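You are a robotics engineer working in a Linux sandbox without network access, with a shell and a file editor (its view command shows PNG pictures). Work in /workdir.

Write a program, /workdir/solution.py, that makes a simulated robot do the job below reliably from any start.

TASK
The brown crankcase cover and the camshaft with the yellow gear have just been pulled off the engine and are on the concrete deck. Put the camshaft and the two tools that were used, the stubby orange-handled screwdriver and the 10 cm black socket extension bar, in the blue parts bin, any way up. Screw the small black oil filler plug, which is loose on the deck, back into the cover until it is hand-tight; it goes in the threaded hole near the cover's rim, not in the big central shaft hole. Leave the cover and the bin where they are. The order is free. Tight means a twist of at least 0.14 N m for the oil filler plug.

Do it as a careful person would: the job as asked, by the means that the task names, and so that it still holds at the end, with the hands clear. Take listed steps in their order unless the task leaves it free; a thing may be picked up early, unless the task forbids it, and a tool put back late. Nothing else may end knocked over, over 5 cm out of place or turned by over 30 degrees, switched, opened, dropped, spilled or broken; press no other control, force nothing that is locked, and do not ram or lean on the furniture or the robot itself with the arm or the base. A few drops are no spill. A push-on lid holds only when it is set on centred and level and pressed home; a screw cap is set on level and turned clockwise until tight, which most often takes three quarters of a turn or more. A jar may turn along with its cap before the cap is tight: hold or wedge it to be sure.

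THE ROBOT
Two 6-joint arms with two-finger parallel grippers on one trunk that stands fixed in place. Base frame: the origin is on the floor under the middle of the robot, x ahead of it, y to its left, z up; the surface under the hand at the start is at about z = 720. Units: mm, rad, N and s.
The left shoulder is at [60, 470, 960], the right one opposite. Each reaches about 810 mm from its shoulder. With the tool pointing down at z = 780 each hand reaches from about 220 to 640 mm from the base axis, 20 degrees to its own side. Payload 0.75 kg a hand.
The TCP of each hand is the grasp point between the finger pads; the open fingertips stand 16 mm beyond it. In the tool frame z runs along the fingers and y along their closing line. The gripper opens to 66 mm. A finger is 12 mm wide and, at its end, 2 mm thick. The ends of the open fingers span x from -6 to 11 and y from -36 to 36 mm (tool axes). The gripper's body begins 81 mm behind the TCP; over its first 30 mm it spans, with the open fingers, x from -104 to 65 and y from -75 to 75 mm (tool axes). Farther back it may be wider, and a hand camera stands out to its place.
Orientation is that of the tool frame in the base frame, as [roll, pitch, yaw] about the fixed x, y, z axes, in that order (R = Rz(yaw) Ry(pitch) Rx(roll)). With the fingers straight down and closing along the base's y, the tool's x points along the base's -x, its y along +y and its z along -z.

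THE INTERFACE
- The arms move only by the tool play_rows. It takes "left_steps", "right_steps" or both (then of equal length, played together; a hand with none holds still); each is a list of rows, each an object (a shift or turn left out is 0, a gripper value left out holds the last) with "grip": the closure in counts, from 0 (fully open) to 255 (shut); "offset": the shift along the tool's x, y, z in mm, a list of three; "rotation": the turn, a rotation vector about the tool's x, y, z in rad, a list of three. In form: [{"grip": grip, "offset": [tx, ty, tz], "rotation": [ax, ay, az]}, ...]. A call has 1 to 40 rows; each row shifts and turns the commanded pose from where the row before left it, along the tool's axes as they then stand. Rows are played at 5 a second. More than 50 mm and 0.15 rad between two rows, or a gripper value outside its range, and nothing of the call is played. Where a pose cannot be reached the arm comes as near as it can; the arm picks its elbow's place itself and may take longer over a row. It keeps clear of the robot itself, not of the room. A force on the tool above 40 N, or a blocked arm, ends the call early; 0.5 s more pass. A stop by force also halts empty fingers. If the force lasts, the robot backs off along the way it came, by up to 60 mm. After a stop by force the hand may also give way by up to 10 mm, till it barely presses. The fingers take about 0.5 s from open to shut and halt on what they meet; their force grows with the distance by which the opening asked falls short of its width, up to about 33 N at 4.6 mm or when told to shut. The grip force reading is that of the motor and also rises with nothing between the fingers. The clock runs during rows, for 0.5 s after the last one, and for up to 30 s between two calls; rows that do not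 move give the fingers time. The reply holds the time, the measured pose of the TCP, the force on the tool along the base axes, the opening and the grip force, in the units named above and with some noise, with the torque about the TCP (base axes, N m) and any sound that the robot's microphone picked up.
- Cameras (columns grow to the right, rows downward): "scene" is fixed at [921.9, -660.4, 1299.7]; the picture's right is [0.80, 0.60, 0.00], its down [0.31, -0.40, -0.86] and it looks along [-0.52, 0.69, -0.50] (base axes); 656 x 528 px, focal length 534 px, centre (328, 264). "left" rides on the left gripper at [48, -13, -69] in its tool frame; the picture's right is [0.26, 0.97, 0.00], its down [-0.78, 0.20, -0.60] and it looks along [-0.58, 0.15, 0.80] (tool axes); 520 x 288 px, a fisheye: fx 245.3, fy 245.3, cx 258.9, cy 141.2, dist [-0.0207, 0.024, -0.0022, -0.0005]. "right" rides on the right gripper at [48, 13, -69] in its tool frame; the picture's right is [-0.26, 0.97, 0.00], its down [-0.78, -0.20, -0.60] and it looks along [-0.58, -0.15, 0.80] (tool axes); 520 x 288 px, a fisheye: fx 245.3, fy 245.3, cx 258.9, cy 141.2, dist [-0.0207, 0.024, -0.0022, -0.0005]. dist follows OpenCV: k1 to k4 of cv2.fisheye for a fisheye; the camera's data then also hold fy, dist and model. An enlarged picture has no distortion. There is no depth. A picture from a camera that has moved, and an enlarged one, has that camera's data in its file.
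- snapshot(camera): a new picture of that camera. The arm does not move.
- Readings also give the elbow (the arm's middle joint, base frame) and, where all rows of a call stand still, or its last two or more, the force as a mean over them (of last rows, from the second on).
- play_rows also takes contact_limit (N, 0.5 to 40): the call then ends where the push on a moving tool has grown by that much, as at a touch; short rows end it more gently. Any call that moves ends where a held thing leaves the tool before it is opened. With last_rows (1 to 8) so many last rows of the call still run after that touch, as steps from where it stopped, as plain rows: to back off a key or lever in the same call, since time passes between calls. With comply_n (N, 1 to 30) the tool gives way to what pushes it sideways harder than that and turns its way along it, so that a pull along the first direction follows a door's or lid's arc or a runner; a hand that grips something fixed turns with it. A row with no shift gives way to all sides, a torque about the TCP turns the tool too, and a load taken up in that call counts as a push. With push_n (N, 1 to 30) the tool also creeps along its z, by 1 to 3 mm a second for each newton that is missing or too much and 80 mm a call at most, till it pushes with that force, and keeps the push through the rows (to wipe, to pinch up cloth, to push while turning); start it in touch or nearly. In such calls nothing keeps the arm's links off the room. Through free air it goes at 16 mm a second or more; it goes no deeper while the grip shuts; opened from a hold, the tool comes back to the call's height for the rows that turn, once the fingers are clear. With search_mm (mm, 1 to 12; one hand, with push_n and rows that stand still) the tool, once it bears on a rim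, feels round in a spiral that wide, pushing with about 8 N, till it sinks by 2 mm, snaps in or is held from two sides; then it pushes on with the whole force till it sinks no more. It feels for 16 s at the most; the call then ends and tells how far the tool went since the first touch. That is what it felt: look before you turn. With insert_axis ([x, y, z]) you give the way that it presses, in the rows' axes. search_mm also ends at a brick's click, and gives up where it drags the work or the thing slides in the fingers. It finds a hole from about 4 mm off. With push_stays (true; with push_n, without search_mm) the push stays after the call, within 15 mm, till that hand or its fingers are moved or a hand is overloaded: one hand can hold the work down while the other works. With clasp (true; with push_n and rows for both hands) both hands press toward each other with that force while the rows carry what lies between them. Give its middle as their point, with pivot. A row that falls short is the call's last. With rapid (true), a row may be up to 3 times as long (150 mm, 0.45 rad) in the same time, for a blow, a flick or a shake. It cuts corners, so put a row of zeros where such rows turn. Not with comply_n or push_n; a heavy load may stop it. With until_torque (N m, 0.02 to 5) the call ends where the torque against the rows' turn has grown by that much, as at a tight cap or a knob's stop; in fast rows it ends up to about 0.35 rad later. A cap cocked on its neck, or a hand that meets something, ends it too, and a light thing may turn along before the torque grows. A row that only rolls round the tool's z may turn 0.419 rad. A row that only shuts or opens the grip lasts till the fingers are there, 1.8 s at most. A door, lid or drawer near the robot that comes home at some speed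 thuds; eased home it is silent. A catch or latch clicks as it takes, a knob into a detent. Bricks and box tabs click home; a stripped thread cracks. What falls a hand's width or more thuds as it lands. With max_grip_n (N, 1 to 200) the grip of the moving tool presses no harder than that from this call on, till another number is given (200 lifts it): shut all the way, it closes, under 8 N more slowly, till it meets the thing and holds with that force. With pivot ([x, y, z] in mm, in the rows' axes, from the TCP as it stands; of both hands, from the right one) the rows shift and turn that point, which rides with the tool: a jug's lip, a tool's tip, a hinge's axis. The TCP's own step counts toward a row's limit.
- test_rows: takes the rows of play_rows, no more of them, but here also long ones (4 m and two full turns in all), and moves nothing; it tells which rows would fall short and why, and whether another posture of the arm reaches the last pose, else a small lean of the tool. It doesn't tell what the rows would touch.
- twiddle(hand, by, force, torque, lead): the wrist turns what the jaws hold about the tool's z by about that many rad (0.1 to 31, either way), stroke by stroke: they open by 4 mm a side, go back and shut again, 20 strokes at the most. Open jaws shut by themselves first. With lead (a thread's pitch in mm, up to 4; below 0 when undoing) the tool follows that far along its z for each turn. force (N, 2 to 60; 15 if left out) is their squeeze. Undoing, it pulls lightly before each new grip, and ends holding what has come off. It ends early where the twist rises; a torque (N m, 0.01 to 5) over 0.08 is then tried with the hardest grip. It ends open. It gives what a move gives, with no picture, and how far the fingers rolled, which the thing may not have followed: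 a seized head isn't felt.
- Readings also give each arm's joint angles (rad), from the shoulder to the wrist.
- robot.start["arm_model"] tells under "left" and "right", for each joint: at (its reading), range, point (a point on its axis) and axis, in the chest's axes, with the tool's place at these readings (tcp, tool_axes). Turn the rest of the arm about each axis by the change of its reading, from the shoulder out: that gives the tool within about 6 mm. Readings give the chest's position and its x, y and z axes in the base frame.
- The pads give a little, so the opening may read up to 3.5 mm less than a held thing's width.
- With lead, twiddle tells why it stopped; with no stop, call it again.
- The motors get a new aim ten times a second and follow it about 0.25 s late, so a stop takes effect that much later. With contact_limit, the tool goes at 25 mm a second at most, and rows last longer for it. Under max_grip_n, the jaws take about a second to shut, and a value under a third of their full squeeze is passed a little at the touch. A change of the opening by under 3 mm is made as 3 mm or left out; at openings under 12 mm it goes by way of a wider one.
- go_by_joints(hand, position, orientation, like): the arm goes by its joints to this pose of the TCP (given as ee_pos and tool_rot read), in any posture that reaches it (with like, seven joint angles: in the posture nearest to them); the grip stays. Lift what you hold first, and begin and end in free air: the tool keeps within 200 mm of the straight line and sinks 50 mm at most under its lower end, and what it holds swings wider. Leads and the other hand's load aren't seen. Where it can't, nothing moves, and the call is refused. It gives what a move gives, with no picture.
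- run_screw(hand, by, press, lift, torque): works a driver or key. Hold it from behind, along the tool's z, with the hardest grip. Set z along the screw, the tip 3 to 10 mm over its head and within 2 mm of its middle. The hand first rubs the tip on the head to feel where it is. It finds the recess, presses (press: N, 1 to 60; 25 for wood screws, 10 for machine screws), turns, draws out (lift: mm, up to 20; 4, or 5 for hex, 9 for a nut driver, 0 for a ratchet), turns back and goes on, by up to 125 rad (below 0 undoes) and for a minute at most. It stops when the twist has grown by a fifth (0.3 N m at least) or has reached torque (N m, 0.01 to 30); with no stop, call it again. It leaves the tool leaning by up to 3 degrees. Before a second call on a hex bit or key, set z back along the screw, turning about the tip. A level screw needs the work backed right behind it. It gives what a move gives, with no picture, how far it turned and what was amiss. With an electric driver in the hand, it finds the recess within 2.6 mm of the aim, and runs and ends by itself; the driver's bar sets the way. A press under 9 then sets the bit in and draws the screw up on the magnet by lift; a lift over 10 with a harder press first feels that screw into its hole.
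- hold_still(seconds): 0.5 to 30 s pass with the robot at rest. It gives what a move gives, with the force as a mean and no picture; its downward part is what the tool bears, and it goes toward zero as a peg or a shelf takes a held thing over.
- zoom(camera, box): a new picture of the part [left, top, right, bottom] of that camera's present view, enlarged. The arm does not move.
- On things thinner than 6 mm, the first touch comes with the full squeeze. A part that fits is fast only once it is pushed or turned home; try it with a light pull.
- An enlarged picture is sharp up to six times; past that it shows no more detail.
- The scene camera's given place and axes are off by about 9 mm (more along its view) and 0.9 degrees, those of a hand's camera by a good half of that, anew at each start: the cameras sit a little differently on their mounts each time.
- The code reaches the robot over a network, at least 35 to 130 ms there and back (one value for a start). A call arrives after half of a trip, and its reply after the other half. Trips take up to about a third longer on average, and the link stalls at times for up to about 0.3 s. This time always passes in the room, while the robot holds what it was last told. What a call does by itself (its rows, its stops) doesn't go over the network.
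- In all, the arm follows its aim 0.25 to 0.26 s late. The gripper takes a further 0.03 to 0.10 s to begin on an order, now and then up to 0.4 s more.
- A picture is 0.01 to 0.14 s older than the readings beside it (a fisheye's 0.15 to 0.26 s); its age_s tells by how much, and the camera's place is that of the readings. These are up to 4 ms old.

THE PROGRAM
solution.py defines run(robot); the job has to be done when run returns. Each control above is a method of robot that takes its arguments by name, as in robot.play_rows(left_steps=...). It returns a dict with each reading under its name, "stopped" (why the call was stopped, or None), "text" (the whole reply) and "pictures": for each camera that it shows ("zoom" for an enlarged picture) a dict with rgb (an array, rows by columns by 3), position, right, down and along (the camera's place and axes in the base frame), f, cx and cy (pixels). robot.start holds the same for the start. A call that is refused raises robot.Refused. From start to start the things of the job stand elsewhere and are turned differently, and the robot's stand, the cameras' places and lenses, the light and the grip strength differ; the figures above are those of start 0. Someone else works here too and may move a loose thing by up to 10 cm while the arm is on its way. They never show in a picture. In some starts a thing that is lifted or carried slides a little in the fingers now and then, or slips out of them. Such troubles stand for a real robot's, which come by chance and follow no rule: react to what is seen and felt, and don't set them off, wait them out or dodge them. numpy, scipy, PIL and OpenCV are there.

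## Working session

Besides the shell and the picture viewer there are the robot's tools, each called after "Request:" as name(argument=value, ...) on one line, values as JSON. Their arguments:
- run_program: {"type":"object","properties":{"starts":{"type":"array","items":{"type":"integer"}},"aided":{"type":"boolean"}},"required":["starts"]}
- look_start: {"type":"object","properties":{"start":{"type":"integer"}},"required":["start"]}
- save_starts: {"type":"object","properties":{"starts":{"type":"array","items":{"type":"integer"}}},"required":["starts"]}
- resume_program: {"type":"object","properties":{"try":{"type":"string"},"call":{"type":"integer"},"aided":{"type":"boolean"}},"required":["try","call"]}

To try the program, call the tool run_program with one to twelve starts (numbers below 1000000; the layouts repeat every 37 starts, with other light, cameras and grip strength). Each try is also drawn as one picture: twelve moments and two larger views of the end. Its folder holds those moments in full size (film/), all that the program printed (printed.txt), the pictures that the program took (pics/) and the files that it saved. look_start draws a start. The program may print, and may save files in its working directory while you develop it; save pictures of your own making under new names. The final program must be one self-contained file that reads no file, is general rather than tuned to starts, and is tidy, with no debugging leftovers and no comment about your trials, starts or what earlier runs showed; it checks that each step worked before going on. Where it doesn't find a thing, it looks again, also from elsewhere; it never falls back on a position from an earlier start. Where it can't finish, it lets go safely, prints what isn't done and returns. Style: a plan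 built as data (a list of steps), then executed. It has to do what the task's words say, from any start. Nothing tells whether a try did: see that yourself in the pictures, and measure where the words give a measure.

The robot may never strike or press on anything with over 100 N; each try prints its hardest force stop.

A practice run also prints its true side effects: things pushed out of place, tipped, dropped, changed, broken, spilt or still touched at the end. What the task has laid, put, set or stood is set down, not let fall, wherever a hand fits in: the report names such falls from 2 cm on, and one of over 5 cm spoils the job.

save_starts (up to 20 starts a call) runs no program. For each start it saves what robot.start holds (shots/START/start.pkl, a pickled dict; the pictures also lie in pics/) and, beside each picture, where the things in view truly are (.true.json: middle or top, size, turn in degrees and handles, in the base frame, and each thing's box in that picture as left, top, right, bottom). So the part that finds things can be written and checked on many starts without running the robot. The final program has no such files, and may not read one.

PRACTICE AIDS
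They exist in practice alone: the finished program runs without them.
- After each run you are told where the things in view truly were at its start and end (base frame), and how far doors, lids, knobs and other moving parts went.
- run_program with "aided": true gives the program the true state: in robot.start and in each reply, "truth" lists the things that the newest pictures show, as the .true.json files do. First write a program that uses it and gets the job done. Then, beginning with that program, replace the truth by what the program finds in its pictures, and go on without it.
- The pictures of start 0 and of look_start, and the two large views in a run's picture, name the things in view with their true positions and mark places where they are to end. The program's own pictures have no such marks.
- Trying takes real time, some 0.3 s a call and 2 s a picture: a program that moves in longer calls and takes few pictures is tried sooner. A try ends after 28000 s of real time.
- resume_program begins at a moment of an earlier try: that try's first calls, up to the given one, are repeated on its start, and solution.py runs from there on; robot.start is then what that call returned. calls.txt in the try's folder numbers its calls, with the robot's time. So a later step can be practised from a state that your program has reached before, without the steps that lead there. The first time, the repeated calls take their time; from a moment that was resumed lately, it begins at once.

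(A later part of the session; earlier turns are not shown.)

```bash
cd /workdir && cat src/g_steps.py src/h_run.py src/x_dbg.py; cat lib.py t12.py b.sh off.py
```

```text
# ---------------------------------------------------------------- picking and placing

def bin_site(cell, thing):
    return Site(cell.things["bin"].pose.shifted(BIN_FLOOR * UP), BIN_AREA, (0, 45) if thing.upright else (0, -45))


def hole_site(cell, thing):
    return Site(cell.things["cover"].pose.shifted(THREAD_START * UP), (0, 0), (0, 0), True)


def deck_site(cell, goal):
    """Free deck from where the arm that is nearest to the goal can take a thing any way round."""
    side = 1 if goal.spot.p[1] > 0 else -1
    return Site(Pose([430, 0, DECK]), (200, 420), (-60, 200 * side), goal.upright, cell.deck)


def best_move(cell, thing, site, arms):
    near = [arm for arm in arms
            if max(np.linalg.norm((point - arm.shoulder)[:2]) for point in (thing.centre, site.spot.p)) < 790]
    moves = [plan_move(arm, thing, site, cell.bodies(thing)) for arm in near]
    return min(filter(None, moves), key=lambda move: move.cost, default=None)


def hover_for(cell, arm, grasp):
    """A pose short of the grasp, with room round it, from which the camera sees the thing."""
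    options = [grasp.shifted(up * UP - back * grasp.R[:, 2])
               for up, back in ((25, 45), (50, 45), (60, 20), (85, 45), (120, 45))]
    options = [pose for pose in options if arm.joints_for(pose) is not None] or options
    return options[np.argmax(np.minimum(cell.room(arm, options), 15))]


def pick(cell, thing, move):
    """Look at the thing from close by, take it and see that it is held."""
    arm, before, width = move.arm, thing.pose, thing.hold.width
    station = before.inverse()(move.grasp([PAD_MIDDLE, 0, 8])) * UP
    cell.make_way(arm)
    arm.grip(max(width + 18, 40))
    cell.travel(arm, hover_for(cell, arm, move.grasp))
    cell.rest()
    if not cell.confirm(thing, [arm.look(thing.centre, thing.radius + 20)]):
        raise Trouble(f"the {thing.name} is no longer where it was")
    swing = 0.0 if thing.hold.spin > 1 else turn_vector(thing.pose.R @ before.R.T)[2]
    grasp = move.grasp.turned(swing * UP, before(station)).shifted(thing.pose(station) - before(station))
    arm.grip(width + 18)
    arm.follow([grasp.shifted(32 * UP), grasp.shifted(20 * UP)])
    arm.settle(grasp.shifted(20 * UP), 2.5, tries=3)
    arm.follow([grasp], pace=6)
    arm.settle(grasp, 1.5, tries=4)
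    trace("at grasp", arm.hand, arm.pose.p - grasp.p, "lean", np.degrees(np.arccos(-grasp.R[2, 2])).round())
    arm.grip(0)
    held = arm.pose.inverse() @ thing.pose
    arm.load, arm.held = thing, held.shifted(held(station) * (0, -1, 0))
    arm.follow([grasp.shifted(30 * UP)], pace=8)
    cell.check_load(arm)


def carry_over(cell, arm, site):
    """Bring the load over the site and give the pose that sets it down, or None if there is none."""
    thing = arm.load
    for _ in range(5):
        move = best_move(cell, thing, site, [arm])
        if move is None:
            return None
        cell.travel(arm, move.place.shifted(clearing_height(site) * UP))
        foot = (move.place @ arm.held)(thing.corners)[:, 2].min()
        if cell.check_load(arm) < 4:
            return move.place.shifted((foot - (move.place @ arm.held)(thing.corners)[:, 2].min()) * UP)
    raise Trouble(f"the {thing.name} keeps sliding in the fingers")


def let_go(cell, arm, place, site):
    """Open the fingers where the load now is and draw the hand up from the place."""
    thing = arm.load
    thing.pose, arm.load = arm.pose @ arm.held, None
    if not thing.upright:
        thing.pose = thing.set_down(yaw_turn(heading(thing.pose.R[:, 2])) @ thing.rests[-1].R,
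                                    np.r_[thing.centre[:2], site.spot.p[2]])
    arm.grip(arm.opening + 13)
    cell.rest()
    arm.follow([place.shifted(25 * UP)], pace=8, free=False)
    arm.follow([place.shifted(clearing_height(site) * UP)])


def set_down(cell, arm, place, site):
    arm.follow([place.shifted(15 * UP)], pace=15)
    arm.settle(place.shifted(15 * UP), 2.5, tries=3)
    arm.follow([place.shifted(-1.0 * UP)], pace=4, free=False)
    trace("at place", arm.pose.p - place.p, "lean", np.degrees(np.arccos(-place.R[2, 2])).round(), "foot, middle", (place @ arm.held)(arm.load.corners)[:, 2].min().round() - site.spot.p[2].round(), (place @ arm.held)(arm.load.middle)[2].round() - site.spot.p[2].round())
    let_go(cell, arm, place, site)


def put_on_deck(cell, arm, site):
    thing, place = arm.load, carry_over(cell, arm, site)
    if place is None:
        raise Trouble(f"no free place for the {thing.name}")
    set_down(cell, arm, place, site)
    cell.find(thing)


def bring(cell, thing, site_for, sight):
    """Take the thing over its site, by way of the deck if no one grip will do.

    sight(cell, arm) makes sure of the site's place. Gives the arm and the pose that sets the thing down.
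    """
    for _ in range(3):
        arm = next((arm for arm in cell.arms if arm.load is thing), None)
        site, direct = site_for(cell, thing), thing.upright or not site_for(cell, thing).upright
        if arm is None:
            move = best_move(cell, thing, site, cell.arms) if direct else None
            direct, move = bool(move), move or best_move(cell, thing, deck_site(cell, site), cell.arms)
            if move is None:
                raise Trouble(f"no hand can take the {thing.name} where it lies")
            arm = move.arm
            pick(cell, thing, move)
        if direct:
            sight(cell, arm)
            place = carry_over(cell, arm, site_for(cell, thing))
            if place:
                return arm, place
        put_on_deck(cell, arm, deck_site(cell, site))
    raise Trouble(f"no way was found to take the {thing.name} to its place")


def sight_bin(cell, arm):
    tub = cell.things["bin"]
    if not cell.confirm(tub, cell.views_of(arm, tub.centre, tub.radius, 150, 1)):
        cell.find(tub)


def sight_hole(cell, arm):
    """Find the filler hole exactly, by its rim."""
    cover = cell.things["cover"]
    for _ in range(2):
        views = cell.views_of(arm, cover.pose(BOSS_TOP * UP), 16, 75, 3)
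        pose, share = fit_outline(views, cover.layers[:1], cover.pose, [5, 5, 1, 1e-4, 1e-4, 1e-4], 4)
        trace("hole", round(share, 2), pose.p - cover.pose.p)
        if share > 0.7:
            cover.pose = pose
            return
        cell.find(cover)
    raise Trouble("the filler hole was not seen")


# ---------------------------------------------------------------- screwing

ROLL_END = 2.95
LIGHT_SQUEEZE = 8
TIGHT_TWIST, LEAST_TWIST = 0.36, 0.2


def sight_plug(cell, arm):
    """Measure the plug where it stands in the hole, and tell its height over the thread's end."""
    plug, cover = cell.things["plug"], cell.things["cover"]
    views = cell.views_of(arm, cover.pose((BOSS_TOP + 15) * UP), 24, 70, 3, slant=0.65)
    head = [(colour, parts[1:]) for colour, parts in plug.layers]
    pose, share = max((fit_outline(views, head, Pose(cover.pose((THREAD_END + 2) * UP), yaw_turn(yaw)),
                                   [6, 6, 4, 0.01, 0.01, 0.5], 7) for yaw in np.arange(0, np.pi, 0.4)),
                      key=lambda fit: fit[1])
    height = pose.p[2] - cover.pose.p[2] - THREAD_END
    trace("plug", round(share, 2), "height", round(height, 1), "yaw", np.degrees(heading(pose.R[:, 0])).round(), pose.p - cover.pose.p, truth(cell))
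    if share < 0.55:
        plug.lost = True
        raise Trouble("the plug is not in its hole")
    plug.pose, cover.pose = pose, cover.pose.shifted((pose.p - cover.pose.p) * (1, 1, 0))
    return height


def straddle(plug, lean, lean_to, depth, height):
    """Tool pose astride the tab: its axis crosses the plug's at a height over the flange."""
    z = pointing_down(plug.pose.p, 0.0, lean, lean_to).R[:, 2]
    y = unit(cross(plug.pose.R[:, 0], z))
    y = y * np.sign(cross(y, z) @ -level(lean_to))
    return Pose(plug.pose((FLANGE_TOP + height) * UP) + (depth - FINGER_END) * z, np.c_[cross(y, z), y, z])


def drawn_back(tool):
    return tool.shifted(-24 * tool.R[:, 2])


def engage(cell, arm, tool, opening, force):
    """Slip the fingers over the tab and shut them."""
    arm.grip(opening)
    cell.travel(arm, drawn_back(tool))
    arm.settle(drawn_back(tool), 2.0, tries=3)
    arm.follow([tool], pace=5)
    arm.settle(tool, 1.0, (0, 0, 12), tries=5)
    trace("engaged", arm.pose([0, 0, 12]) - tool([0, 0, 12]), "lean", np.degrees(np.arccos(-tool.R[2, 2])).round())
    arm.grip(0, force)


def disengage(arm, opening):
    arm.grip(max(opening, arm.opening + 5))
    if arm.adrift:
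        arm.jump(arm.q)
    arm.follow([drawn_back(arm.pose)], pace=8, free=False)


def spin_plug(cell, arm):
    """Run the plug in by one roll of the wrist; tells whether it stopped following.

    The fingers squeeze the tab lightly and work as a universal joint, so the hand may lean.
    """
    plug = cell.things["plug"]
    for lean in np.radians(range(56)):
        tool = straddle(plug, lean, arm.bearing(plug.centre), 8.5 - 7.5 * lean, 12 + 2 * lean)
        q = arm.joints_for(tool, bend=0.3)
        if q is not None:
            break
    else:
        raise Trouble(f"the {arm.hand} arm cannot reach the plug")
    clockwise = -arm.side * np.eye(6)[5]
    first = (q @ clockwise + ROLL_END + 0.3) % np.pi - ROLL_END - 0.3
    rolls = [q + (roll - q @ clockwise) * clockwise for roll in np.arange(max(first, -ROLL_END), ROLL_END, 0.39)]
    gaps = cell.room(arm, map(arm.tool_at, rolls), plug)
    if gaps[:8].min() < LEAST_ROOM and len(rolls) > 10:
        rolls, gaps = rolls[8:], gaps[8:]
    widest = 8 + 11 * lean
    engage(cell, arm, arm.tool_at(rolls[0]), widest + 7, LIGHT_SQUEEZE)
    tips, stalled = arm.pose([0, 0, 12]), False
    for gap in gaps[1:]:
        if stalled or gap < LEAST_ROOM:
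            break
        stalled = arm.play([arm.aim + clockwise * roll for roll in (0.13, 0.26, 0.39, 0.39)])
        stalled = (stalled or not 3 < arm.opening < widest + 4 or arm.twist > 0.45
                   or np.linalg.norm(arm.pose([0, 0, 12]) - tips) > 6)
        trace("  spin", round(arm.q[5], 1), "tw", round(arm.twist, 2), "w", arm.opening, arm.pose([0, 0, 12]) - tips, truth(cell))
    disengage(arm, widest + 7)
    return bool(stalled)


def tighten_plug(cell, arm):
    """Turn the plug a short way about its own axis with the full grip; gives the torque reached."""
    plug, stroke = cell.things["plug"], np.radians(np.arange(0, 22, 3))
    out, options = arm.bearing(plug.centre), []
    for lean, lean_to in itertools.product(np.radians(range(0, 56, 3)), heading(plug.pose.R[:, 0]) + np.radians(range(0, 360, 10))):
        skew = abs(straddle(plug, lean, lean_to, 0, 0).R[2, 1])
        tool = straddle(plug, lean, lean_to, 7 - 7 * skew, 3 + 7 * np.cos(lean) + 8.5 * np.sin(lean))
        for tool in (tool, tool.nudged([0, 0, 0, 0, 0, np.pi])):
            ends = (tool, tool.turned(-stroke[-1] * UP, plug.pose.p))
            options.append((max(strain(arm, end) for end in ends) + 60 * skew + tool.R[2, 0], ends))
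    for _, ends in sorted(options, key=lambda option: option[0])[:200]:
        if all(arm.joints_for(end) is not None for end in ends) and cell.room(arm, ends, plug).min() > LEAST_ROOM:
            break
    else:
        raise Trouble(f"the {arm.hand} arm cannot get a firm grip on the plug")
    opening = 20 + 10 * abs(ends[0].R[2, 1])
    engage(cell, arm, ends[0], opening, 200)
    grasp, torque = arm.pose, 0.0
    for angle in stroke[1:]:
        arm.follow([grasp.turned(-angle * UP, plug.pose.p)], pace=5, free=False)
        cell.rest()
        torque = arm.twist / -grasp.R[2, 2]
        trace("  tighten", np.degrees(angle).round(), np.degrees(turn_vector(arm.pose.R @ grasp.R.T)), "T", round(torque, 2), "M", arm.reading("moment"), "w", arm.opening, truth(cell))
        if torque > TIGHT_TWIST:
            break
    disengage(arm, opening)
    return torque


# ---------------------------------------------------------------- steps

def survey(cell):
    """Calibrate both arms on the deck's texture and find the things."""
    views = cell.sweep(SURVEY)
    errors, _ = calibrate({arm.hand: arm.chain for arm in cell.arms}, views)
    for arm in cell.arms:
        arm.errors = errors[arm.hand]
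    for poses in ([], FURTHER_SURVEY):
        views += cell.sweep(poses)
        if all([cell.recognise(thing, views) for thing in cell.things.values() if thing.lost]):
            break
    feet = np.vstack([thing.pose(thing.corners) for thing in cell.things.values() if thing.pose] or [NOTHING])
    if len(feet):
        cell.deck = ConvexHull(feet[feet[:, 2] < DECK + 10, :2]).equations + (0, 0, 25)


def make_sure_of(cell, *names):
    for name in names:
        if cell.things[name].lost:
            cell.find(cell.things[name])


def put_in_bin(cell, name):
    make_sure_of(cell, "bin", name)
    thing = cell.things[name]
    if cell.in_bin(thing):
        return
    arm, place = bring(cell, thing, bin_site, sight_bin)
    set_down(cell, arm, place, bin_site(cell, thing))
    if not cell.look_in_bin(thing):
        cell.recognise(thing, cell.sweep(SURVEY[::2]))
    if not cell.in_bin(thing):
        raise Trouble(f"the {name} did not stay in the bin")


def plug_in_hole(cell):
    place = cell.things["cover"].pose.inverse()(cell.things["plug"].pose.p)
    return np.hypot(*place[:2]) < 5 and THREAD_END - 3 < place[2] < (THREAD_START + BOSS_TOP) / 2


def insert_plug(cell):
    make_sure_of(cell, "cover", "plug")
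    plug = cell.things["plug"]
    if plug_in_hole(cell):
        return
    arm, place = bring(cell, plug, hole_site, sight_hole)
    site, lead_in = hole_site(cell, plug), BOSS_TOP - THREAD_START
    for ahead, aside in ((0, 0), (2, 0), (-2, 0), (0, 2), (0, -2)):
        offset = yaw_turn(heading(place.R[:, 2])) @ (ahead, aside, 0)
        place = place.shifted(site.spot.p + offset - place(arm.held.p))
        above = place.shifted((lead_in + 5) * UP)
        arm.follow([above], pace=6)
        arm.settle(above, 0.9, arm.held.p)
        trace("above", arm.pose(arm.held.p) - above(arm.held.p), "lean", np.degrees(np.arccos(-place.R[2, 2])).round())
        arm.follow([place.shifted(-3 * UP)], pace=2, free=False)
        trace("in", arm.pose(arm.held.p) - site.spot.p, truth(cell))
        if arm.pose(arm.held.p)[2] < site.spot.p[2] + lead_in / 2:
            let_go(cell, arm, place, site)
            sight_plug(cell, arm)
            if not plug_in_hole(cell):
                raise Trouble("the plug sits on the rim of its hole")
            return
        arm.follow([place.shifted(30 * UP)], pace=6)
        cell.check_load(arm)
    raise Trouble("the plug did not go into its hole")


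def screw_plug(cell):
    insert_plug(cell)
    arm = cell.nearest_arm(cell.things["plug"].centre)
    for _ in range(8):
        stalled = spin_plug(cell, arm)
        sight_plug(cell, arm)
        if stalled:
            for _ in range(2):
                torque = tighten_plug(cell, arm)
                sight_plug(cell, arm)
                if torque > TIGHT_TWIST:
                    return
                if torque < LEAST_TWIST:
                    break
    raise Trouble("the plug did not come tight")


def clear_hands(cell):
    for arm in cell.arms:
        cell.park(arm)


# ---------------------------------------------------------------- the plan

Step = namedtuple("Step", "aim action arguments", defaults=((),))
PLAN = [
    Step("survey the deck", survey),
    Step("put the extension bar in the bin", put_in_bin, ("bar",)),
    Step("put the screwdriver in the bin", put_in_bin, ("screwdriver",)),
    Step("put the camshaft in the bin", put_in_bin, ("camshaft",)),
    Step("set the filler plug in its hole", insert_plug),
    Step("screw the filler plug tight", screw_plug),
    Step("move the hands clear", clear_hands),
]
ATTEMPTS = 5


def attempt(cell, action, *arguments):
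    """Run an action; gives what went wrong, or None."""
    try:
        action(cell, *arguments)
    except (Trouble, cell.robot.Refused) as trouble:
        return trouble
    return None


def back_off(cell, arm):
    """Draw a low hand straight up, so that what follows starts in free air."""
    if arm.pose.p[2] < DECK + 180:
        if not arm.load:
            arm.grip(min(arm.opening + 12, FULL_OPENING))
        arm.jump(arm.q)
        ways = [arm.pose.shifted(height * UP) for height in (140, 90, 60, 30)]
        arm.follow([next((way for way in ways if arm.joints_for(way) is not None), drawn_back(arm.pose))], pace=10)


def unload(cell, arm):
    """Set down what the hand still holds: on free deck, or else straight below."""
    if arm.load:
        attempt(cell, put_on_deck, arm, deck_site(cell, Site(arm.pose, (0, 0), (0, 0))))
    if arm.load:
        height = arm.pose(arm.held(arm.load.corners))[:, 2].min() - DECK
        attempt(cell, lambda _: arm.follow([arm.pose.shifted(-height * UP)], pace=5, free=False))
        arm.load.lost, arm.load = True, None
        attempt(cell, back_off, arm)


def run(robot):
    cell, undone = Cell(robot), []
    for step in PLAN:
        for _ in range(ATTEMPTS):
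            trouble = attempt(cell, step.action, *step.arguments)
            if trouble is None:
                print(f"Done: {step.aim}.")
                break
            print(f"Trouble ({step.aim}): {trouble}.")
            for arm in cell.arms:
                attempt(cell, back_off, arm)
        else:
            undone.append(step.aim)
            for arm in cell.arms:
                unload(cell, arm)
            if step.action is survey:
                undone = [step.aim for step in PLAN]
                break
        trace("STEP", step.aim, checkpoint(cell, PLAN.index(step)))
    print("NOT done: " + "; ".join(undone) + "." if undone else "The job is done.")


import pickle, time as _t, traceback
np.set_printoptions(precision=1,suppress=True,linewidth=200)
CALLS=[0]; CELL_=[None]
def trace(*a):
    with open('log.txt','a') as f: print('[%d %.0fs]'%(CALLS[0],CELL_[0].state['time_s']),*a,file=f)
_init=Cell.__init__
def _i(self,robot): _init(self,robot); CELL_[0]=self
Cell.__init__=_i
_call=Cell.call
def _c(self,name,**k):
    CALLS[0]+=1; r=_call(self,name,**k)
    if r: trace('STOPPED',name,r)
    tx=self.state['text']
    for l in tx.split('\n'):
        if 'sound' in l.lower() or 'heard' in l.lower() or 'short' in l.lower(): trace('TEXT',l[:200])
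    return r
Cell.call=_c
_look=Arm.look
VIEWS=[]
def _l(self,*a,**k):
    CALLS[0]+=1; v=_look(self,*a,**k); VIEWS.append((CALLS[0],v)); return v
Arm.look=_l
def plain(v): return dict(clear=v.clear,rgb=v.rgb,hand=v.hand,q=v.q,p=v.pose.p,R=v.pose.R,f=v.f,centre=v.centre,rp=v.read_pose.p,rR=v.read_pose.R)
def checkpoint(cell,tag):
    P=lambda p:p and (p.p,p.R)
    d=dict(start={k:v for k,v in cell.first.items()} if hasattr(cell,'first') else cell.robot.start,calls=CALLS[0],deck=cell.deck,
      arms=[dict(errors=a.errors,drift=a.drift,stickiness=a.stickiness,aim=a.aim,load=a.load and a.load.name,held=P(a.held)) for a in cell.arms],
      things={n:(P(t.pose),t.lost) for n,t in cell.things.items()})
    pickle.dump(d,open(f'cp_{tag}.pkl','wb'))
def restore(robot,path,tag_lost=False):
    d=pickle.load(open(path,'rb')); now=robot.start
    class Rb: start=d['start']
    cell=Cell(Rb); cell.robot=robot; cell.state=now; cell.first=d['start']; cell.deck=d['deck']; CALLS[0]=d['calls']
    P=lambda p:p and Pose(*p)
    for n,(p,b) in d['things'].items(): cell.things[n].pose=P(p); cell.things[n].lost=b and tag_lost
    for a,x in zip(cell.arms,d['arms']):
        a.robot=robot; a.adrift=False; a.errors,a.drift,a.stickiness,a.aim=x['errors'],x['drift'],x['stickiness'],x['aim']; a.load=x['load'] and cell.things[x['load']]; a.held=P(x['held'])
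    return cell
def dump_views(): pickle.dump({'views':[dict(plain(v),n=n) for n,v in VIEWS]},open('data.pkl','wb'))
def tr(cell,*names):
    for t in cell.state.get('truth',[]):
        if t['name'] in names: print('    TRUE',{k:v for k,v in t.items() if k not in('size','box')})
def truth(cell):
    o=''
    for t in cell.state.get('truth',[]):
        if t['name'] in('oil filler plug','crankcase cover'): o+='| %s %d,%d,%d y%d t%d '%(t['name'][:3],*t['centre'],t['yaw'],t['tilt'])
    return o

_attempt=attempt
def attempt(cell,action,*a):
    r=_attempt(cell,action,*a)
    if r: trace('TROUBLE',r)
    return r
_run=run
def run(robot):
    try: _run(robot)
    except Exception: traceback.print_exc(file=__import__('sys').stdout)
    dump_views()
import pickle,sys,glob,time
for f in sorted(glob.glob('src/[a-w]_*.py')): exec(open(f).read())
from mont import mont
np.set_printoptions(precision=1,suppress=True,linewidth=170)
def unplain(d):
    v=View.__new__(View); v.rgb=d['rgb'];v.hand=d['hand'];v.q=d['q'];v.pose=Pose(d['p'],d['R']);v.f=d['f'];v.centre=d['centre'];v.read_pose=Pose(d['rp'],d['rR']); v.tints={}; v.clear=d.get('clear',np.ones(v.rgb.shape[:2],np.uint8)); return v
def data(s):
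    D=pickle.load(open(f'runs/{s}/data.pkl','rb'))
    for k,v in D.items():
        if isinstance(v,list) and v and isinstance(v[0],dict) and 'rgb' in v[0]: D[k]=[unplain(x) for x in v]
    if 'start' in D:
        class R: start=D['start']
        class C: robot=R; state=R.start
        D['arms']={h:Arm(C,h) for h in HANDS}
        for h,a in D['arms'].items(): a.errors=D['errors'][h]
        for k,V in D.items():
            if isinstance(V,list) and V and isinstance(V[0],View):
                for v in V:
                    if v.clear.all() and v.hand:
                        a=D['arms'][v.hand]; tool=v.pose@a.camera_at(Pose([0,0,0])).inverse()
                        v.clear=1-cv2.dilate(draw_parts(v,[tool(p) for p in fingers(66)]),np.ones((5,5)))
    return D
def show(v,layers,pose,im=None,col=(0,255,0)):
    if im is None:
        im=bgr(v).copy(); im[(v.clear==0)&(np.indices(v.clear.shape).sum(0)%6==0)]=(255,0,255)
    for c,parts in layers:
        P,n=outline(v,parts,pose,200)
        for u in v.project(pose(P)): cv2.circle(im,tuple(int(round(x)) for x in u),0,col,-1)
    return im
def bgr(v): return np.ascontiguousarray(v.rgb[...,::-1])
exec(open('lib.py').read())
def cp(run,tag):
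    d=pickle.load(open(f'runs/{run}/cp_{tag}.pkl','rb')); T=make_things()
    for n,(p,b) in d['things'].items(): T[n].pose=p and Pose(*p)
    return T,d
def views(run):
    D=pickle.load(open(f'runs/{run}/data.pkl','rb')); return {x['n']:unplain(x) for x in D['views']}
def arm_of(d,i):
    class R: start=d['start']
    class C: robot=R; state=R.start
    a=Arm(C,HANDS[i]); a.errors=d['arms'][i]['errors']; return a
def gam(im,g=0.55): return (255*(im/255.)**g).astype(np.uint8)
#!/bin/bash
cd /workdir; cat src/[a-h]_*.py src/x_dbg.py src/$1.py > solution.py; python3 -c "import ast;ast.parse(open('solution.py').read())"
exec(open('lib.py').read())
import json
def layout(s):
    st=pickle.load(open(f'shots/{s}/start.pkl','rb')); Tr={}
    for c in ['scene','left','right']:
        for t in json.load(open(f'shots/{s}/pics/000_{c}.true.json'))['things']:
            if 'centre' in t: Tr[t['name']]=t
    class R: start=st
    class C: robot=R; state=st
    A={h:Arm(C,h) for h in HANDS}; T=make_things()
    F=lambda n:Pose([*Tr[n]['centre'][:2],720],yaw_turn(np.radians(Tr[n]['yaw'])))
    T['cover'].pose=F('crankcase cover')@Pose([-75.5,-38.4,0],yaw_turn(np.radians(32.2))); T['bin'].pose=F('parts bin'); T['camshaft'].pose=F('camshaft')
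    T['screwdriver'].pose=F('stubby screwdriver')@T['screwdriver'].rests[0]; T['bar'].pose=F('extension bar')@Pose([0,0,0],yaw_turn(np.radians(-141.3)))@T['bar'].rests[0]
    T['plug'].pose=F('oil filler plug') if 'oil filler plug' in Tr else Pose([*(T['cover'].centre[:2]*(1,0)+(0,T['cover'].centre[1]-175)),720])
    return A,T
lean=lambda P:np.degrees(np.arccos(min(1,-P.R[2,2])))
def one(s):
    A,T=layout(s); o=f'{s:2d}'; t0=time.time()
    for n in('bar','screwdriver','camshaft','plug'):
        t=T[n]; others=[x.pose(p) for x in T.values() if x is not t for p in x.body]
        site=Site(T['cover'].pose.shifted(THREAD_START*UP),(0,0),(0,0),True) if n=='plug' else Site(T['bin'].pose.shifted(BIN_FLOOR*UP),BIN_AREA,(0,45) if n=='camshaft' else (0,-45))
        M=[m for m in(plan_move(a,t,site,others) for a in A.values() if max(np.linalg.norm((p-a.shoulder)[:2]) for p in(t.centre,site.spot.p))<790) if m]
        if not M: o+=f' | {n[:3]} NONE'+' '*27; continue
        m=min(M,key=lambda m:m.cost); w=t.hold.width; held=m.grasp.inverse()@t.pose; t.pose=m.place@held; b=T['bin'].pose.inverse()(t.centre)
        sp=Space(others); r=sp.hand_gaps(m.grasp,w+18).min(),sp.hand_gaps(m.place,w+12,held(skin(t.body)) if n!='plug' else NOTHING).min()
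        o+=f' | {n[:3]} {m.arm.hand[0]} {m.cost:3.0f} l{lean(m.grasp):2.0f}/{lean(m.place):2.0f} r{r[0]:2.0f}/{r[1]:2.0f}'+(f' ({b[0]:3.0f},{b[1]:3.0f},{t.pose(t.corners)[:,2].min()-724:2.0f},{t.centre[2]-724-t.rests[0](t.middle)[2]:2.0f})' if n!='plug' else '')
        if n in('bar','screwdriver'): ax=t.pose.R[:,2]; t.pose=t.set_down(yaw_turn(heading(ax))@t.rests[0].R,np.r_[t.centre[:2],724])
    return o+' %.0fs'%(time.time()-t0)
if __name__=='__main__':
    from multiprocessing import Pool
    for o in Pool().imap(one,[int(a) for a in sys.argv[1:]] or range(37)): print(o,flush=True)
```

```bash
cd /workdir && cut -c1-220 runs/017_start1/log.txt; cat runs/017_start1/printed.txt | head -30
```

```text
[45 40s] recognise cover 0.84 [ 458.2 -149.3  749.2] ground 0.0
[45 40s] recognise bin 0.8 [556.  164.2 783.2] ground 0.0
[45 40s] recognise camshaft 0.78 [258.1 211.9 793.9] ground 0.0
[45 40s] recognise screwdriver 0.85 [368.5 214.4 733.3] ground 0.0
[45 40s] recognise bar 0.43 [899.3  35.1 726.6] ground 0.0
[45 40s] recognise plug 0.99 [ 548.  -290.6  738.8] ground 0.0
[70 93s] recognise bar 0.77 [261.8 -11.1 726.7] ground 0.0
[70 93s] STEP survey the deck None
[75 111s] confirm bar 0.77 0.7
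[78 116s] at grasp left [-0.6 -1.1 -0.1] lean 12.0
[82 120s] held bar 1.0 slid 1.8 w 9.0 [20.6 -0.5 14.8]
[85 127s] confirm bin 0.85 3.3
[88 138s] held bar 0.81 slid 2.2 w 9.1 [20.5 -0.5 16.4]
[90 142s] at place [-0.2 -0.6  1.7] lean 18.0 foot, middle 0.0 22.0
[100 159s] recognise bar 0.45 [537.5 249.  730.6] ground 4.0
[125 182s] recognise bar 0.42 [199.5 669.2 726.6] ground 0.0
[125 182s] STEP put the extension bar in the bin None
[130 203s] confirm screwdriver 0.82 1.0
[134 208s] at grasp left [ 1.  -0.2  0.1] lean 35.0
[138 212s] held screwdriver 0.84 slid 2.6 w 26.1 [12.3  0.8 15.8]
[141 219s] confirm bin 0.81 1.2
[144 224s] held screwdriver 0.48 slid 2.0 w 25.8 [12.9  0.3 15.1]
[146 229s] at place [-2.3  0.6 -2.6] lean 16.0 foot, middle 3.0 39.0
[156 245s] recognise screwdriver 0.53 [593.9 167.3 737.6] ground 4.0
[181 268s] recognise screwdriver 0.23 [ 527.8 -253.3  734. ] ground 0.0
[181 268s] STEP put the screwdriver in the bin None
[186 280s] confirm camshaft 0.68 1.0
[189 284s] at grasp left [ 0.7 -0.4 -0.3] lean 13.0
[193 288s] held camshaft 0.73 slid 2.9 w 13.1 [ 35.5  -0.5 132.9]
[197 300s] confirm bin 0.82 0.3
[200 307s] held camshaft 0.72 slid 13.6 w 13.1 [ 41.3  -1.4 144.5]
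[203 310s] held camshaft 0.75 slid 1.7 w 13.1 [ 42.9  -1.9 144.2]
[205 315s] at place [-1.1  0.4 -0.3] lean 16.0 foot, middle 0.0 74.0
[215 332s] recognise camshaft 0.64 [526.8 177.  797.3] ground 4.0
[215 332s] STEP put the camshaft in the bin None
[220 346s] confirm plug 0.98 0.3
[225 352s] at grasp right [ 0.4  0.1 -0.5] lean 23.0
[229 356s] held plug 1.0 slid 2.2 w 5.9 [13.4  1.7 35.8]
[238 376s] hole 1.0 [ 1.5  1.  -1.9]
[241 384s] held plug 0.95 slid 6.5 w 5.8 [15.1  1.8 41.9]
[244 388s] held plug 0.98 slid 1.1 w 5.8 [15.2  1.6 42.9]
[248 392s] above [-0.7 -0.2 -0.6] lean 21.0
[249 395s] in [ 2.8  2.3 10.3] | cra 448,-145,748 y178 t0 | oil 531,-103,795 y-7 t0 
[252 398s] held plug 1.0 slid 0.6 w 5.8 [14.7  1.6 43. ]
[257 403s] above [-0.1 -0.5  0.6] lean 21.0
[258 406s] in [ 5.2  0.7 10.3] | cra 448,-145,748 y178 t0 | oil 532,-105,795 y-7 t0 
[261 409s] held plug 1.0 slid 0.3 w 5.8 [14.5  1.4 43.2]
[269 417s] above [ 0.5  0.4 -0.3] lean 21.0
[270 420s] in [ 0.2  2.2 10.2] | cra 448,-145,748 y178 t0 | oil 527,-103,795 y-7 t1 
[273 423s] held plug 0.98 slid 0.7 w 5.8 [15.1  1.  43.2]
[274 424s] above [0.1 0.2 0.9] lean 21.0
[275 427s] in [4.1 3.8 9.9] | cra 448,-145,748 y178 t0 | oil 532,-101,795 y-7 t0 
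[278 430s] held plug 0.98 slid 0.4 w 5.8 [14.8  1.3 43.3]
[283 435s] above [ 0.8 -0.1 -0.2] lean 21.0
[284 438s] in [ 1.9 -1.9 10. ] | cra 448,-145,748 y178 t0 | oil 529,-107,795 y-7 t1 
[287 441s] held plug 0.96 slid 0.2 w 5.8 [14.8  1.1 43.2]
[287 441s] TROUBLE the plug did not go into its hole
[298 462s] hole 1.0 [ 0.   0.1 -0.6]
[301 470s] held plug 0.88 slid 5.3 w 5.9 [16.1  1.1 48.2]
[304 473s] held plug 0.88 slid 1.0 w 5.9 [15.6  1.1 49. ]
[306 475s] above [ 0.4 -0.3 -0.4] lean 20.0
[307 478s] in [ 5.   3.7 11. ] | cra 448,-145,748 y178 t0 | oil 532,-102,795 y-7 t3 
[310 481s] held plug 0.95 slid 0.6 w 5.9 [16.1  0.9 48.9]
[319 491s] above [-0.3 -0.5  3. ] lean 20.0
[320 494s] in [ 4.4  1.  10.8] | cra 448,-145,748 y178 t0 | oil 531,-105,795 y-7 t4 
[323 496s] held plug 0.98 slid 1.1 w 5.9 [16.6  0.  48.4]
[331 505s] above [ 0.   0.6 -0.8] lean 20.0
[332 508s] in [ 1.3  4.8 13.2] | cra 448,-145,748 y178 t0 | oil 528,-101,795 y-7 t6 
[335 510s] held plug 0.85 slid 2.4 w 5.8 [18.2 -0.2 49.9]
[337 513s] above [0.2 0.  0.7] lean 20.0
[338 516s] in [ 4.6  4.8 11.4] | cra 448,-145,748 y178 t0 | oil 531,-101,796 y-8 t10 
[341 518s] held plug 0.96 slid 2.2 w 5.8 [19.7 -1.2 49. ]
[349 527s] above [-0.1 -0.4  0.6] lean 20.0
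[350 530s] in [-0.8 -2.2 -0.9] | cra 448,-145,748 y178 t0 | oil 531,-106,789 y-8 t15 
[363 548s] plug 0.45 height 5.2 yaw 10.0 [-0.9 -5.4 49.4] | cra 449,-144,748 y178 t0 | oil 526,-115,788 y-39 t42 
[363 548s] TROUBLE the plug is not in its hole
[375 569s] recognise plug 0.25 [595.9  38.1 734.5] ground 0.0
[382 588s] recognise plug 0.43 [507.3 254.7 735.7] ground 4.0
[427 629s] recognise plug 0.51 [ 783.9 -399.9  735. ] ground 0.0
[452 657s] recognise plug 0.37 [187.3 624.7 731.7] ground 0.0
[452 657s] TROUBLE the plug was not found
[462 689s] recognise plug 0.25 [595.4  38.4 734.5] ground 0.0
[469 709s] recognise plug 0.42 [507.4 254.1 735.7] ground 4.0
[514 750s] recognise plug 0.51 [ 788.3 -397.4  731.4] ground 0.0
[539 779s] recognise plug 0.3 [179.8 623.5 735.5] ground 0.0
[539 779s] TROUBLE the plug was not found
[549 811s] recognise plug 0.25 [595.8  38.7 734.5] ground 0.0
[556 831s] recognise plug 0.45 [507.8 253.7 735.7] ground 4.0
[601 872s] recognise plug 0.45 [ 785.3 -399.9  735.1] ground 0.0
[626 900s] recognise plug 0.36 [190.6 624.7 731.7] ground 0.0
[626 900s] TROUBLE the plug was not found
[626 900s] STEP set the filler plug in its hole None
[636 933s] recognise plug 0.27 [600.3  37.  734.5] ground 0.0
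[643 952s] recognise plug 0.43 [508.  254.  735.7] ground 4.0
[688 994s] recognise plug 0.46 [ 786.1 -399.9  735.1] ground 0.0
[713 1022s] recognise plug 0.37 [190.9 624.6 731.8] ground 0.0
[713 1022s] TROUBLE the plug was not found
[723 1056s] recognise plug 0.26 [ 540.2 -251.4  738.2] ground 0.0
[730 1075s] recognise plug 0.45 [507.9 253.9 735.7] ground 4.0
[775 1117s] recognise plug 0.46 [ 785.2 -400.3  735. ] ground 0.0
[800 1145s] recognise plug 0.32 [181.8 624.4 735.5] ground 0.0
[800 1145s] TROUBLE the plug was not found
[810 1177s] recognise plug 0.25 [595.8  38.8 734.5] ground 0.0
[817 1197s] recognise plug 0.45 [507.2 255.2 735.7] ground 4.0
[862 1239s] recognise plug 0.46 [ 786.2 -400.3  735. ] ground 0.0
[887 1267s] recognise plug 0.38 [190.9 624.5 731.7] ground 0.0
[887 1267s] TROUBLE the plug was not found
[897 1299s] recognise plug 0.25 [591.9  40.4 734.5] ground 0.0
[904 1318s] recognise plug 0.44 [507.6 254.1 735.7] ground 4.0
[949 1360s] recognise plug 0.47 [ 789.  -397.6  731.4] ground 0.0
[974 1388s] recognise plug 0.34 [188.2 622.4 734.5] ground 0.0
[974 1388s] TROUBLE the plug was not found
[984 1422s] recognise plug 0.26 [600.1  36.9 734.5] ground 0.0
[991 1441s] recognise plug 0.45 [506.7 254.1 735.7] ground 4.0
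[1036 1483s] recognise plug 0.51 [ 788.6 -397.3  731.4] ground 0.0
[1061 1512s] recognise plug 0.32 [180.7 623.8 735.5] ground 0.0
[1061 1512s] TROUBLE the plug was not found
[1061 1512s] STEP screw the filler plug tight None
[1063 1529s] STEP move the hands clear None
Done: survey the deck.
Done: put the extension bar in the bin.
Done: put the screwdriver in the bin.
Done: put the camshaft in the bin.
Trouble (set the filler plug in its hole): the plug did not go into its hole.
Trouble (set the filler plug in its hole): the plug is not in its hole.
Trouble (set the filler plug in its hole): the plug was not found.
Trouble (set the filler plug in its hole): the plug was not found.
Trouble (set the filler plug in its hole): the plug was not found.
Trouble (screw the filler plug tight): the plug was not found.
Trouble (screw the filler plug tight): the plug was not found.
Trouble (screw the filler plug tight): the plug was not found.
Trouble (screw the filler plug tight): the plug was not found.
Trouble (screw the filler plug tight): the plug was not found.
Done: move the hands clear.
NOT done: set the filler plug in its hole; screw the filler plug tight.
```

```bash
cd /workdir && cut -c1-200 runs/017_start0/log.txt; cat runs/017_start0/printed.txt | head -30
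```

```text
[45 41s] recognise cover 0.96 [ 579.7 -157.8  748.9] ground 0.0
[45 41s] recognise bin 0.95 [689.  207.5 782.4] ground 0.0
[45 41s] recognise camshaft 0.85 [334.4 174.9 793.1] ground 0.0
[45 41s] recognise screwdriver 0.82 [505.1 378.1 733.6] ground 0.0
[45 41s] recognise bar 0.98 [ 359.7 -100.6  726.9] ground 0.0
[45 41s] recognise plug 0.99 [ 601.7 -337.   738.6] ground 0.0
[45 41s] STEP survey the deck None
[50 82s] confirm bar 0.57 1.2
[50 82s] TROUBLE the bar is no longer where it was
[62 105s] recognise bar 0.78 [ 361.3 -100.3  726.2] ground 0.0
[67 134s] confirm bar 0.93 1.8
[70 138s] at grasp right [ 0.4 -0.3  0.2] lean 1.0
[74 142s] held bar 1.0 slid 2.0 w 9.2 [7.5 0.6 9.3]
[77 150s] held bar 0.92 slid 3.4 w 9.2 [8.7 0.1 7.3]
[79 154s] at place [0.2 1.6 3.8] lean 18.0 foot, middle 0.0 7.0
[92 174s] recognise bar 0.99 [367.4  59.4 726.5] ground 0.0
[97 194s] confirm bar 0.81 3.5
[101 199s] at grasp left [ 0.2 -1.3  0.4] lean 19.0
[105 203s] held bar 0.78 slid 29.9 w 9.2 [-14.1   1.5  24.3]
[109 215s] confirm bin 0.86 1.0
[113 228s] held bar 0.86 slid 0.7 w 9.0 [-14.    1.5  24.5]
[116 233s] at place [-0.1 -0.3 -0.5] lean 38.0 foot, middle 0.0 49.0
[126 253s] recognise bar 0.84 [710.8 193.4 730.5] ground 4.0
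[126 253s] STEP put the extension bar in the bin None
[130 267s] confirm screwdriver 0.81 0.7
[135 273s] at grasp left [-0.8  0.  -0.7] lean 14.0
[139 277s] held screwdriver 0.79 slid 1.7 w 27.0 [-27.4  -0.5  12.4]
[142 287s] confirm bin 0.86 0.4
[146 300s] held screwdriver 0.71 slid 1.7 w 27.0 [-27.6   0.7  12.3]
[148 305s] at place [-0.3 -0.9 -0.6] lean 37.0 foot, middle 0.0 43.0
[159 326s] recognise screwdriver 0.72 [670.8 238.4 737.4] ground 4.0
[159 326s] STEP put the screwdriver in the bin None
[163 339s] confirm camshaft 0.65 0.8
[166 343s] at grasp left [ 1.  -0.3 -0.3] lean 43.0
[170 347s] held camshaft 0.5 slid 1.4 w 13.1 [ 92.9  -1.5 101.5]
[174 359s] confirm bin 0.81 0.9
[177 368s] held camshaft 0.6 slid 1.2 w 13.1 [ 93.3  -1.7 102.1]
[179 372s] at place [-0.1 -1.7 -0.7] lean 43.0 foot, middle 0.0 74.0
[189 389s] recognise camshaft 0.65 [687.9 210.1 797.2] ground 4.0
[189 389s] STEP put the camshaft in the bin None
[194 404s] confirm plug 0.9 0.5
[198 409s] at grasp right [-0.8  0.3 -0.7] lean 23.0
[202 413s] held plug 1.0 slid 1.0 w 5.8 [13.1  1.  34.9]
[211 430s] hole 0.97 [ 0.9  0.7 -1.9]
[214 439s] held plug 0.82 slid 3.4 w 5.8 [14.   1.3 37.8]
[223 449s] above [ 0.2 -0.1 -1.3] lean 22.0
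[224 452s] in [ 1.1  0.2 10.5] | cra 593,-159,748 y15 t0 | oil 530,-219,794 y-63 t3 
[227 455s] held plug 0.86 slid 0.5 w 5.8 [13.7  1.3 37.7]
[236 465s] above [-0.2 -0.8 -1. ] lean 22.0
[237 467s] in [ 3.1 -1.8 10.6] | cra 593,-159,748 y15 t0 | oil 532,-221,795 y-63 t3 
[240 470s] held plug 0.83 slid 0.6 w 5.8 [13.8  1.4 38. ]
[241 472s] above [-0.3 -0.7 -0.2] lean 22.0
[242 475s] in [-0.6  0.5  1.9] | cra 593,-159,748 y15 t0 | oil 528,-218,786 y-63 t0 
[255 493s] plug 0.8 height 4.7 yaw 116.0 [-1.   1.  48.9] | cra 593,-159,748 y15 t0 | oil 528,-218,786 y-63 t0 
[255 493s] STEP set the filler plug in its hole None
[260 501s] engaged [-0.1 -0.3 -0.4] lean 0.0
[262 504s]   spin -1.1 tw -0.02 w 6.1 [0.5 0.  0.6] | cra 593,-158,748 y15 t0 | oil 529,-218,787 y-86 t0 
[263 506s]   spin -0.7 tw 0.01 w 6.1 [0.6 0.  1. ] | cra 593,-158,748 y15 t0 | oil 529,-218,787 y-108 t0 
[264 507s]   spin -0.3 tw 0.0 w 6.1 [0.6 0.  1.2] | cra 593,-158,748 y15 t0 | oil 529,-218,787 y-131 t1 
[265 508s]   spin 0.0 tw -0.01 w 6.1 [0.8 0.  1.6] | cra 593,-158,748 y15 t0 | oil 529,-218,788 y-153 t1 
[266 510s]   spin 0.4 tw 0.04 w 6.1 [ 1.  -0.1  2.2] | cra 593,-158,748 y15 t0 | oil 529,-218,788 y-176 t1 
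[267 511s]   spin 0.8 tw 0.01 w 6.1 [ 1.1 -0.1  2.6] | cra 593,-158,748 y15 t0 | oil 529,-218,789 y162 t1 
[268 513s]   spin 1.2 tw 0.03 w 6.1 [0.8 0.3 2.8] | cra 593,-158,748 y15 t0 | oil 529,-217,789 y140 t1 
[269 514s]   spin 1.6 tw -0.01 w 6.1 [0.8 0.2 3. ] | cra 594,-158,748 y15 t0 | oil 529,-217,789 y117 t1 
[270 516s]   spin 2.0 tw -0.0 w 6.1 [0.8 0.1 3.2] | cra 594,-158,748 y15 t0 | oil 529,-217,789 y95 t1 
[271 517s]   spin 2.4 tw 0.01 w 6.1 [ 0.8 -0.1  3.3] | cra 594,-158,748 y15 t0 | oil 529,-217,790 y73 t0 
[272 518s]   spin 2.8 tw 0.02 w 6.1 [0.8 0.  3.5] | cra 594,-158,748 y15 t0 | oil 530,-217,790 y50 t0 
[283 536s] plug 0.93 height 4.5 yaw 49.0 [ 1.2  0.3 48.7] | cra 594,-158,748 y15 t0 | oil 529,-218,786 y51 t0 
[287 544s] engaged [-0.4 -0.2 -0.6] lean 0.0
[289 547s]   spin 0.0 tw 0.05 w 6.1 [ 0.1 -0.1 -0.1] | cra 594,-158,748 y15 t0 | oil 529,-218,786 y28 t0 
[290 549s]   spin 0.4 tw 0.13 w 6.1 [ 0.1 -0.3 -0.2] | cra 594,-158,748 y15 t0 | oil 529,-218,786 y6 t0 
[291 550s]   spin 0.8 tw 0.11 w 6.1 [ 0.1 -0.4 -0.3] | cra 594,-158,748 y15 t0 | oil 529,-218,786 y-17 t0 
[292 552s]   spin 1.2 tw 0.09 w 6.1 [-0.  -0.4 -0.4] | cra 594,-158,748 y15 t0 | oil 529,-218,785 y-39 t0 
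[293 553s]   spin 1.6 tw 0.07 w 6.1 [-0.  -0.5 -0.5] | cra 594,-158,748 y15 t0 | oil 529,-218,785 y-61 t0 
[294 554s]   spin 2.0 tw 0.08 w 6.1 [-0.2 -0.7 -0.7] | cra 594,-158,748 y15 t0 | oil 529,-218,785 y-84 t0 
[295 556s]   spin 2.4 tw 0.06 w 6.1 [-0.5 -0.7 -0.8] | cra 594,-158,748 y15 t0 | oil 529,-218,785 y-106 t0 
[296 557s]   spin 2.8 tw 0.11 w 6.1 [-0.5 -0.6 -0.9] | cra 594,-158,748 y15 t0 | oil 529,-218,785 y-129 t0 
[307 575s] plug 0.91 height 3.5 yaw 50.0 [-0.  -0.  47.7] | cra 594,-158,748 y15 t0 | oil 529,-218,785 y-129 t0 
[312 584s] engaged [-0.5  0.1 -0.5] lean 0.0
[314 586s]   spin 0.0 tw 0.06 w 6.1 [ 0.2 -0.3 -0.1] | cra 593,-158,748 y15 t0 | oil 529,-218,785 y-153 t0 
[315 588s]   spin 0.4 tw 0.05 w 6.1 [ 0.2 -0.5 -0.4] | cra 593,-158,748 y15 t0 | oil 529,-218,785 y-175 t0 
[316 589s]   spin 0.8 tw 0.01 w 6.1 [ 0.2 -0.8 -0.5] | cra 593,-158,748 y15 t0 | oil 529,-218,785 y163 t0 
[317 591s]   spin 1.2 tw 0.02 w 6.1 [ 0.2 -1.2 -0.5] | cra 593,-158,748 y15 t0 | oil 529,-218,784 y140 t0 
[318 592s]   spin 1.6 tw 0.07 w 6.1 [-0.  -1.4 -0.7] | cra 593,-158,748 y15 t0 | oil 529,-218,784 y118 t0 
[319 594s]   spin 2.0 tw 0.12 w 6.1 [-0.4 -1.4 -0.7] | cra 593,-158,748 y15 t0 | oil 529,-218,784 y96 t0 
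[320 595s]   spin 2.4 tw 0.07 w 6.1 [-0.9 -1.3 -1. ] | cra 593,-158,748 y15 t0 | oil 529,-218,784 y73 t0 
[321 597s]   spin 2.8 tw 0.05 w 6.1 [-1.2 -1.2 -1.2] | cra 593,-158,748 y15 t0 | oil 529,-218,784 y51 t0 
[332 614s] plug 0.92 height 3.1 yaw 50.0 [-0.9  0.2 47.3] | cra 593,-158,748 y15 t0 | oil 529,-218,784 y51 t0 
[340 626s] engaged [-0.4 -0.3  0.7] lean 0.0
[342 629s]   spin 0.0 tw 0.03 w 6.1 [-0.1  0.1  0.2] | cra 593,-158,748 y15 t0 | oil 528,-217,784 y27 t0 
[343 630s]   spin 0.4 tw 0.09 w 6.1 [-0.2  0.4  0.3] | cra 593,-158,748 y15 t0 | oil 528,-217,784 y5 t0 
[344 632s]   spin 0.8 tw 0.04 w 6.1 [-0.3  0.8  0.3] | cra 593,-158,748 y15 t0 | oil 528,-217,784 y-17 t0 
[345 633s]   spin 1.2 tw 0.05 w 6.1 [-0.5  1.   0.4] | cra 593,-158,749 y15 t0 | oil 528,-217,784 y-39 t0 
[346 635s]   spin 1.6 tw 0.0 w 6.1 [-0.6  1.2  0.5] | cra 593,-158,749 y15 t0 | oil 528,-217,785 y-61 t0 
[347 636s]   spin 2.0 tw 0.06 w 6.1 [-0.6  1.3  0.7] | cra 593,-158,749 y15 t0 | oil 528,-217,785 y-84 t0 
[348 638s]   spin 2.4 tw 0.0 w 6.1 [-0.7  1.2  0.7] | cra 592,-158,749 y15 t0 | oil 527,-217,785 y-106 t0 
[349 639s]   spin 2.8 tw 0.05 w 6.1 [-0.8  1.2  0.7] | cra 592,-158,749 y14 t1 | oil 527,-217,785 y-128 t0 
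[360 656s] plug 0.93 height 1.4 yaw 50.0 [-1.8  0.4 45.6] | cra 592,-158,748 y14 t0 | oil 527,-217,783 y-128 t0 
[364 664s] engaged [ 0.1 -0.7  0.5] lean 0.0
[366 667s]   spin 0.0 tw 0.05 w 6.1 [ 0.  -0.1 -0.1] | cra 592,-158,748 y14 t0 | oil 527,-217,783 y-152 t0 
[367 669s]   spin 0.4 tw 0.03 w 6.1 [ 0.  -0.2 -0.2] | cra 592,-158,748 y14 t0 | oil 527,-217,783 y-174 t0 
[368 670s]   spin 0.8 tw 0.06 w 6.1 [ 0.  -0.3 -0.3] | cra 592,-158,748 y14 t0 | oil 527,-217,783 y164 t0 
[369 672s]   spin 1.2 tw 0.09 w 6.1 [-0.1 -0.4 -0.4] | cra 592,-158,748 y14 t0 | oil 527,-217,782 y142 t0 
[370 673s]   spin 1.6 tw 0.04 w 6.1 [-0.1 -0.8 -0.7] | cra 592,-158,748 y14 t0 | oil 527,-217,782 y119 t0 
[371 674s]   spin 2.0 tw 0.04 w 6.1 [-0.2 -0.8 -0.8] | cra 592,-158,748 y14 t0 | oil 527,-217,782 y97 t0 
[372 676s]   spin 2.4 tw 0.08 w 6.1 [-0.3 -0.9 -0.9] | cra 592,-158,748 y14 t0 | oil 527,-217,782 y74 t0 
[373 677s]   spin 2.7 tw 0.26 w 6.5 [-0.5 -0.7 -1. ] | cra 592,-158,748 y14 t0 | oil 527,-217,782 y55 t0 
[384 695s] plug 0.94 height 0.9 yaw 53.0 [-0.   0.1 45.1] | cra 592,-158,748 y14 t0 | oil 527,-217,782 y55 t0 
[388 703s] engaged [-0.1 -0.1  0.1] lean 0.0
[390 706s]   spin -0.0 tw 0.14 w 10.9 [-0.1 -1.  -0. ] | cra 592,-158,748 y14 t0 | oil 527,-217,782 y50 t0 
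[391 708s]   spin 0.4 tw 0.43 w 16.8 [-1.8  0.1 -0.6] | cra 593,-157,748 y14 t0 | oil 527,-216,782 y50 t0 
[402 722s] plug 0.95 height 0.7 yaw 48.0 [ 0.4  1.8 44.9] | cra 593,-157,748 y14 t0 | oil 527,-215,782 y50 t0 
[410 735s] engaged [2.2 0.5 3.1] lean 6.0
[413 738s]   tighten 3.0 [-0.4 -0.2 -1.1] T 0.5 M [0.15, -0.11, 0.51] w 6.1 | cra 594,-158,748 y14 t0 | oil 528,-216,782 y50 t0 
[424 754s] plug 0.95 height 0.9 yaw 48.0 [ 0.5 -0.6 45.1] | cra 594,-158,748 y14 t0 | oil 528,-216,782 y50 t0 
[424 754s] STEP screw the filler plug tight None
[425 760s] STEP move the hands clear None
Done: survey the deck.
Trouble (put the extension bar in the bin): the bar is no longer where it was.
Done: put the extension bar in the bin.
Done: put the screwdriver in the bin.
Done: put the camshaft in the bin.
Done: set the filler plug in its hole.
Done: screw the filler plug tight.
Done: move the hands clear.
The job is done.
```

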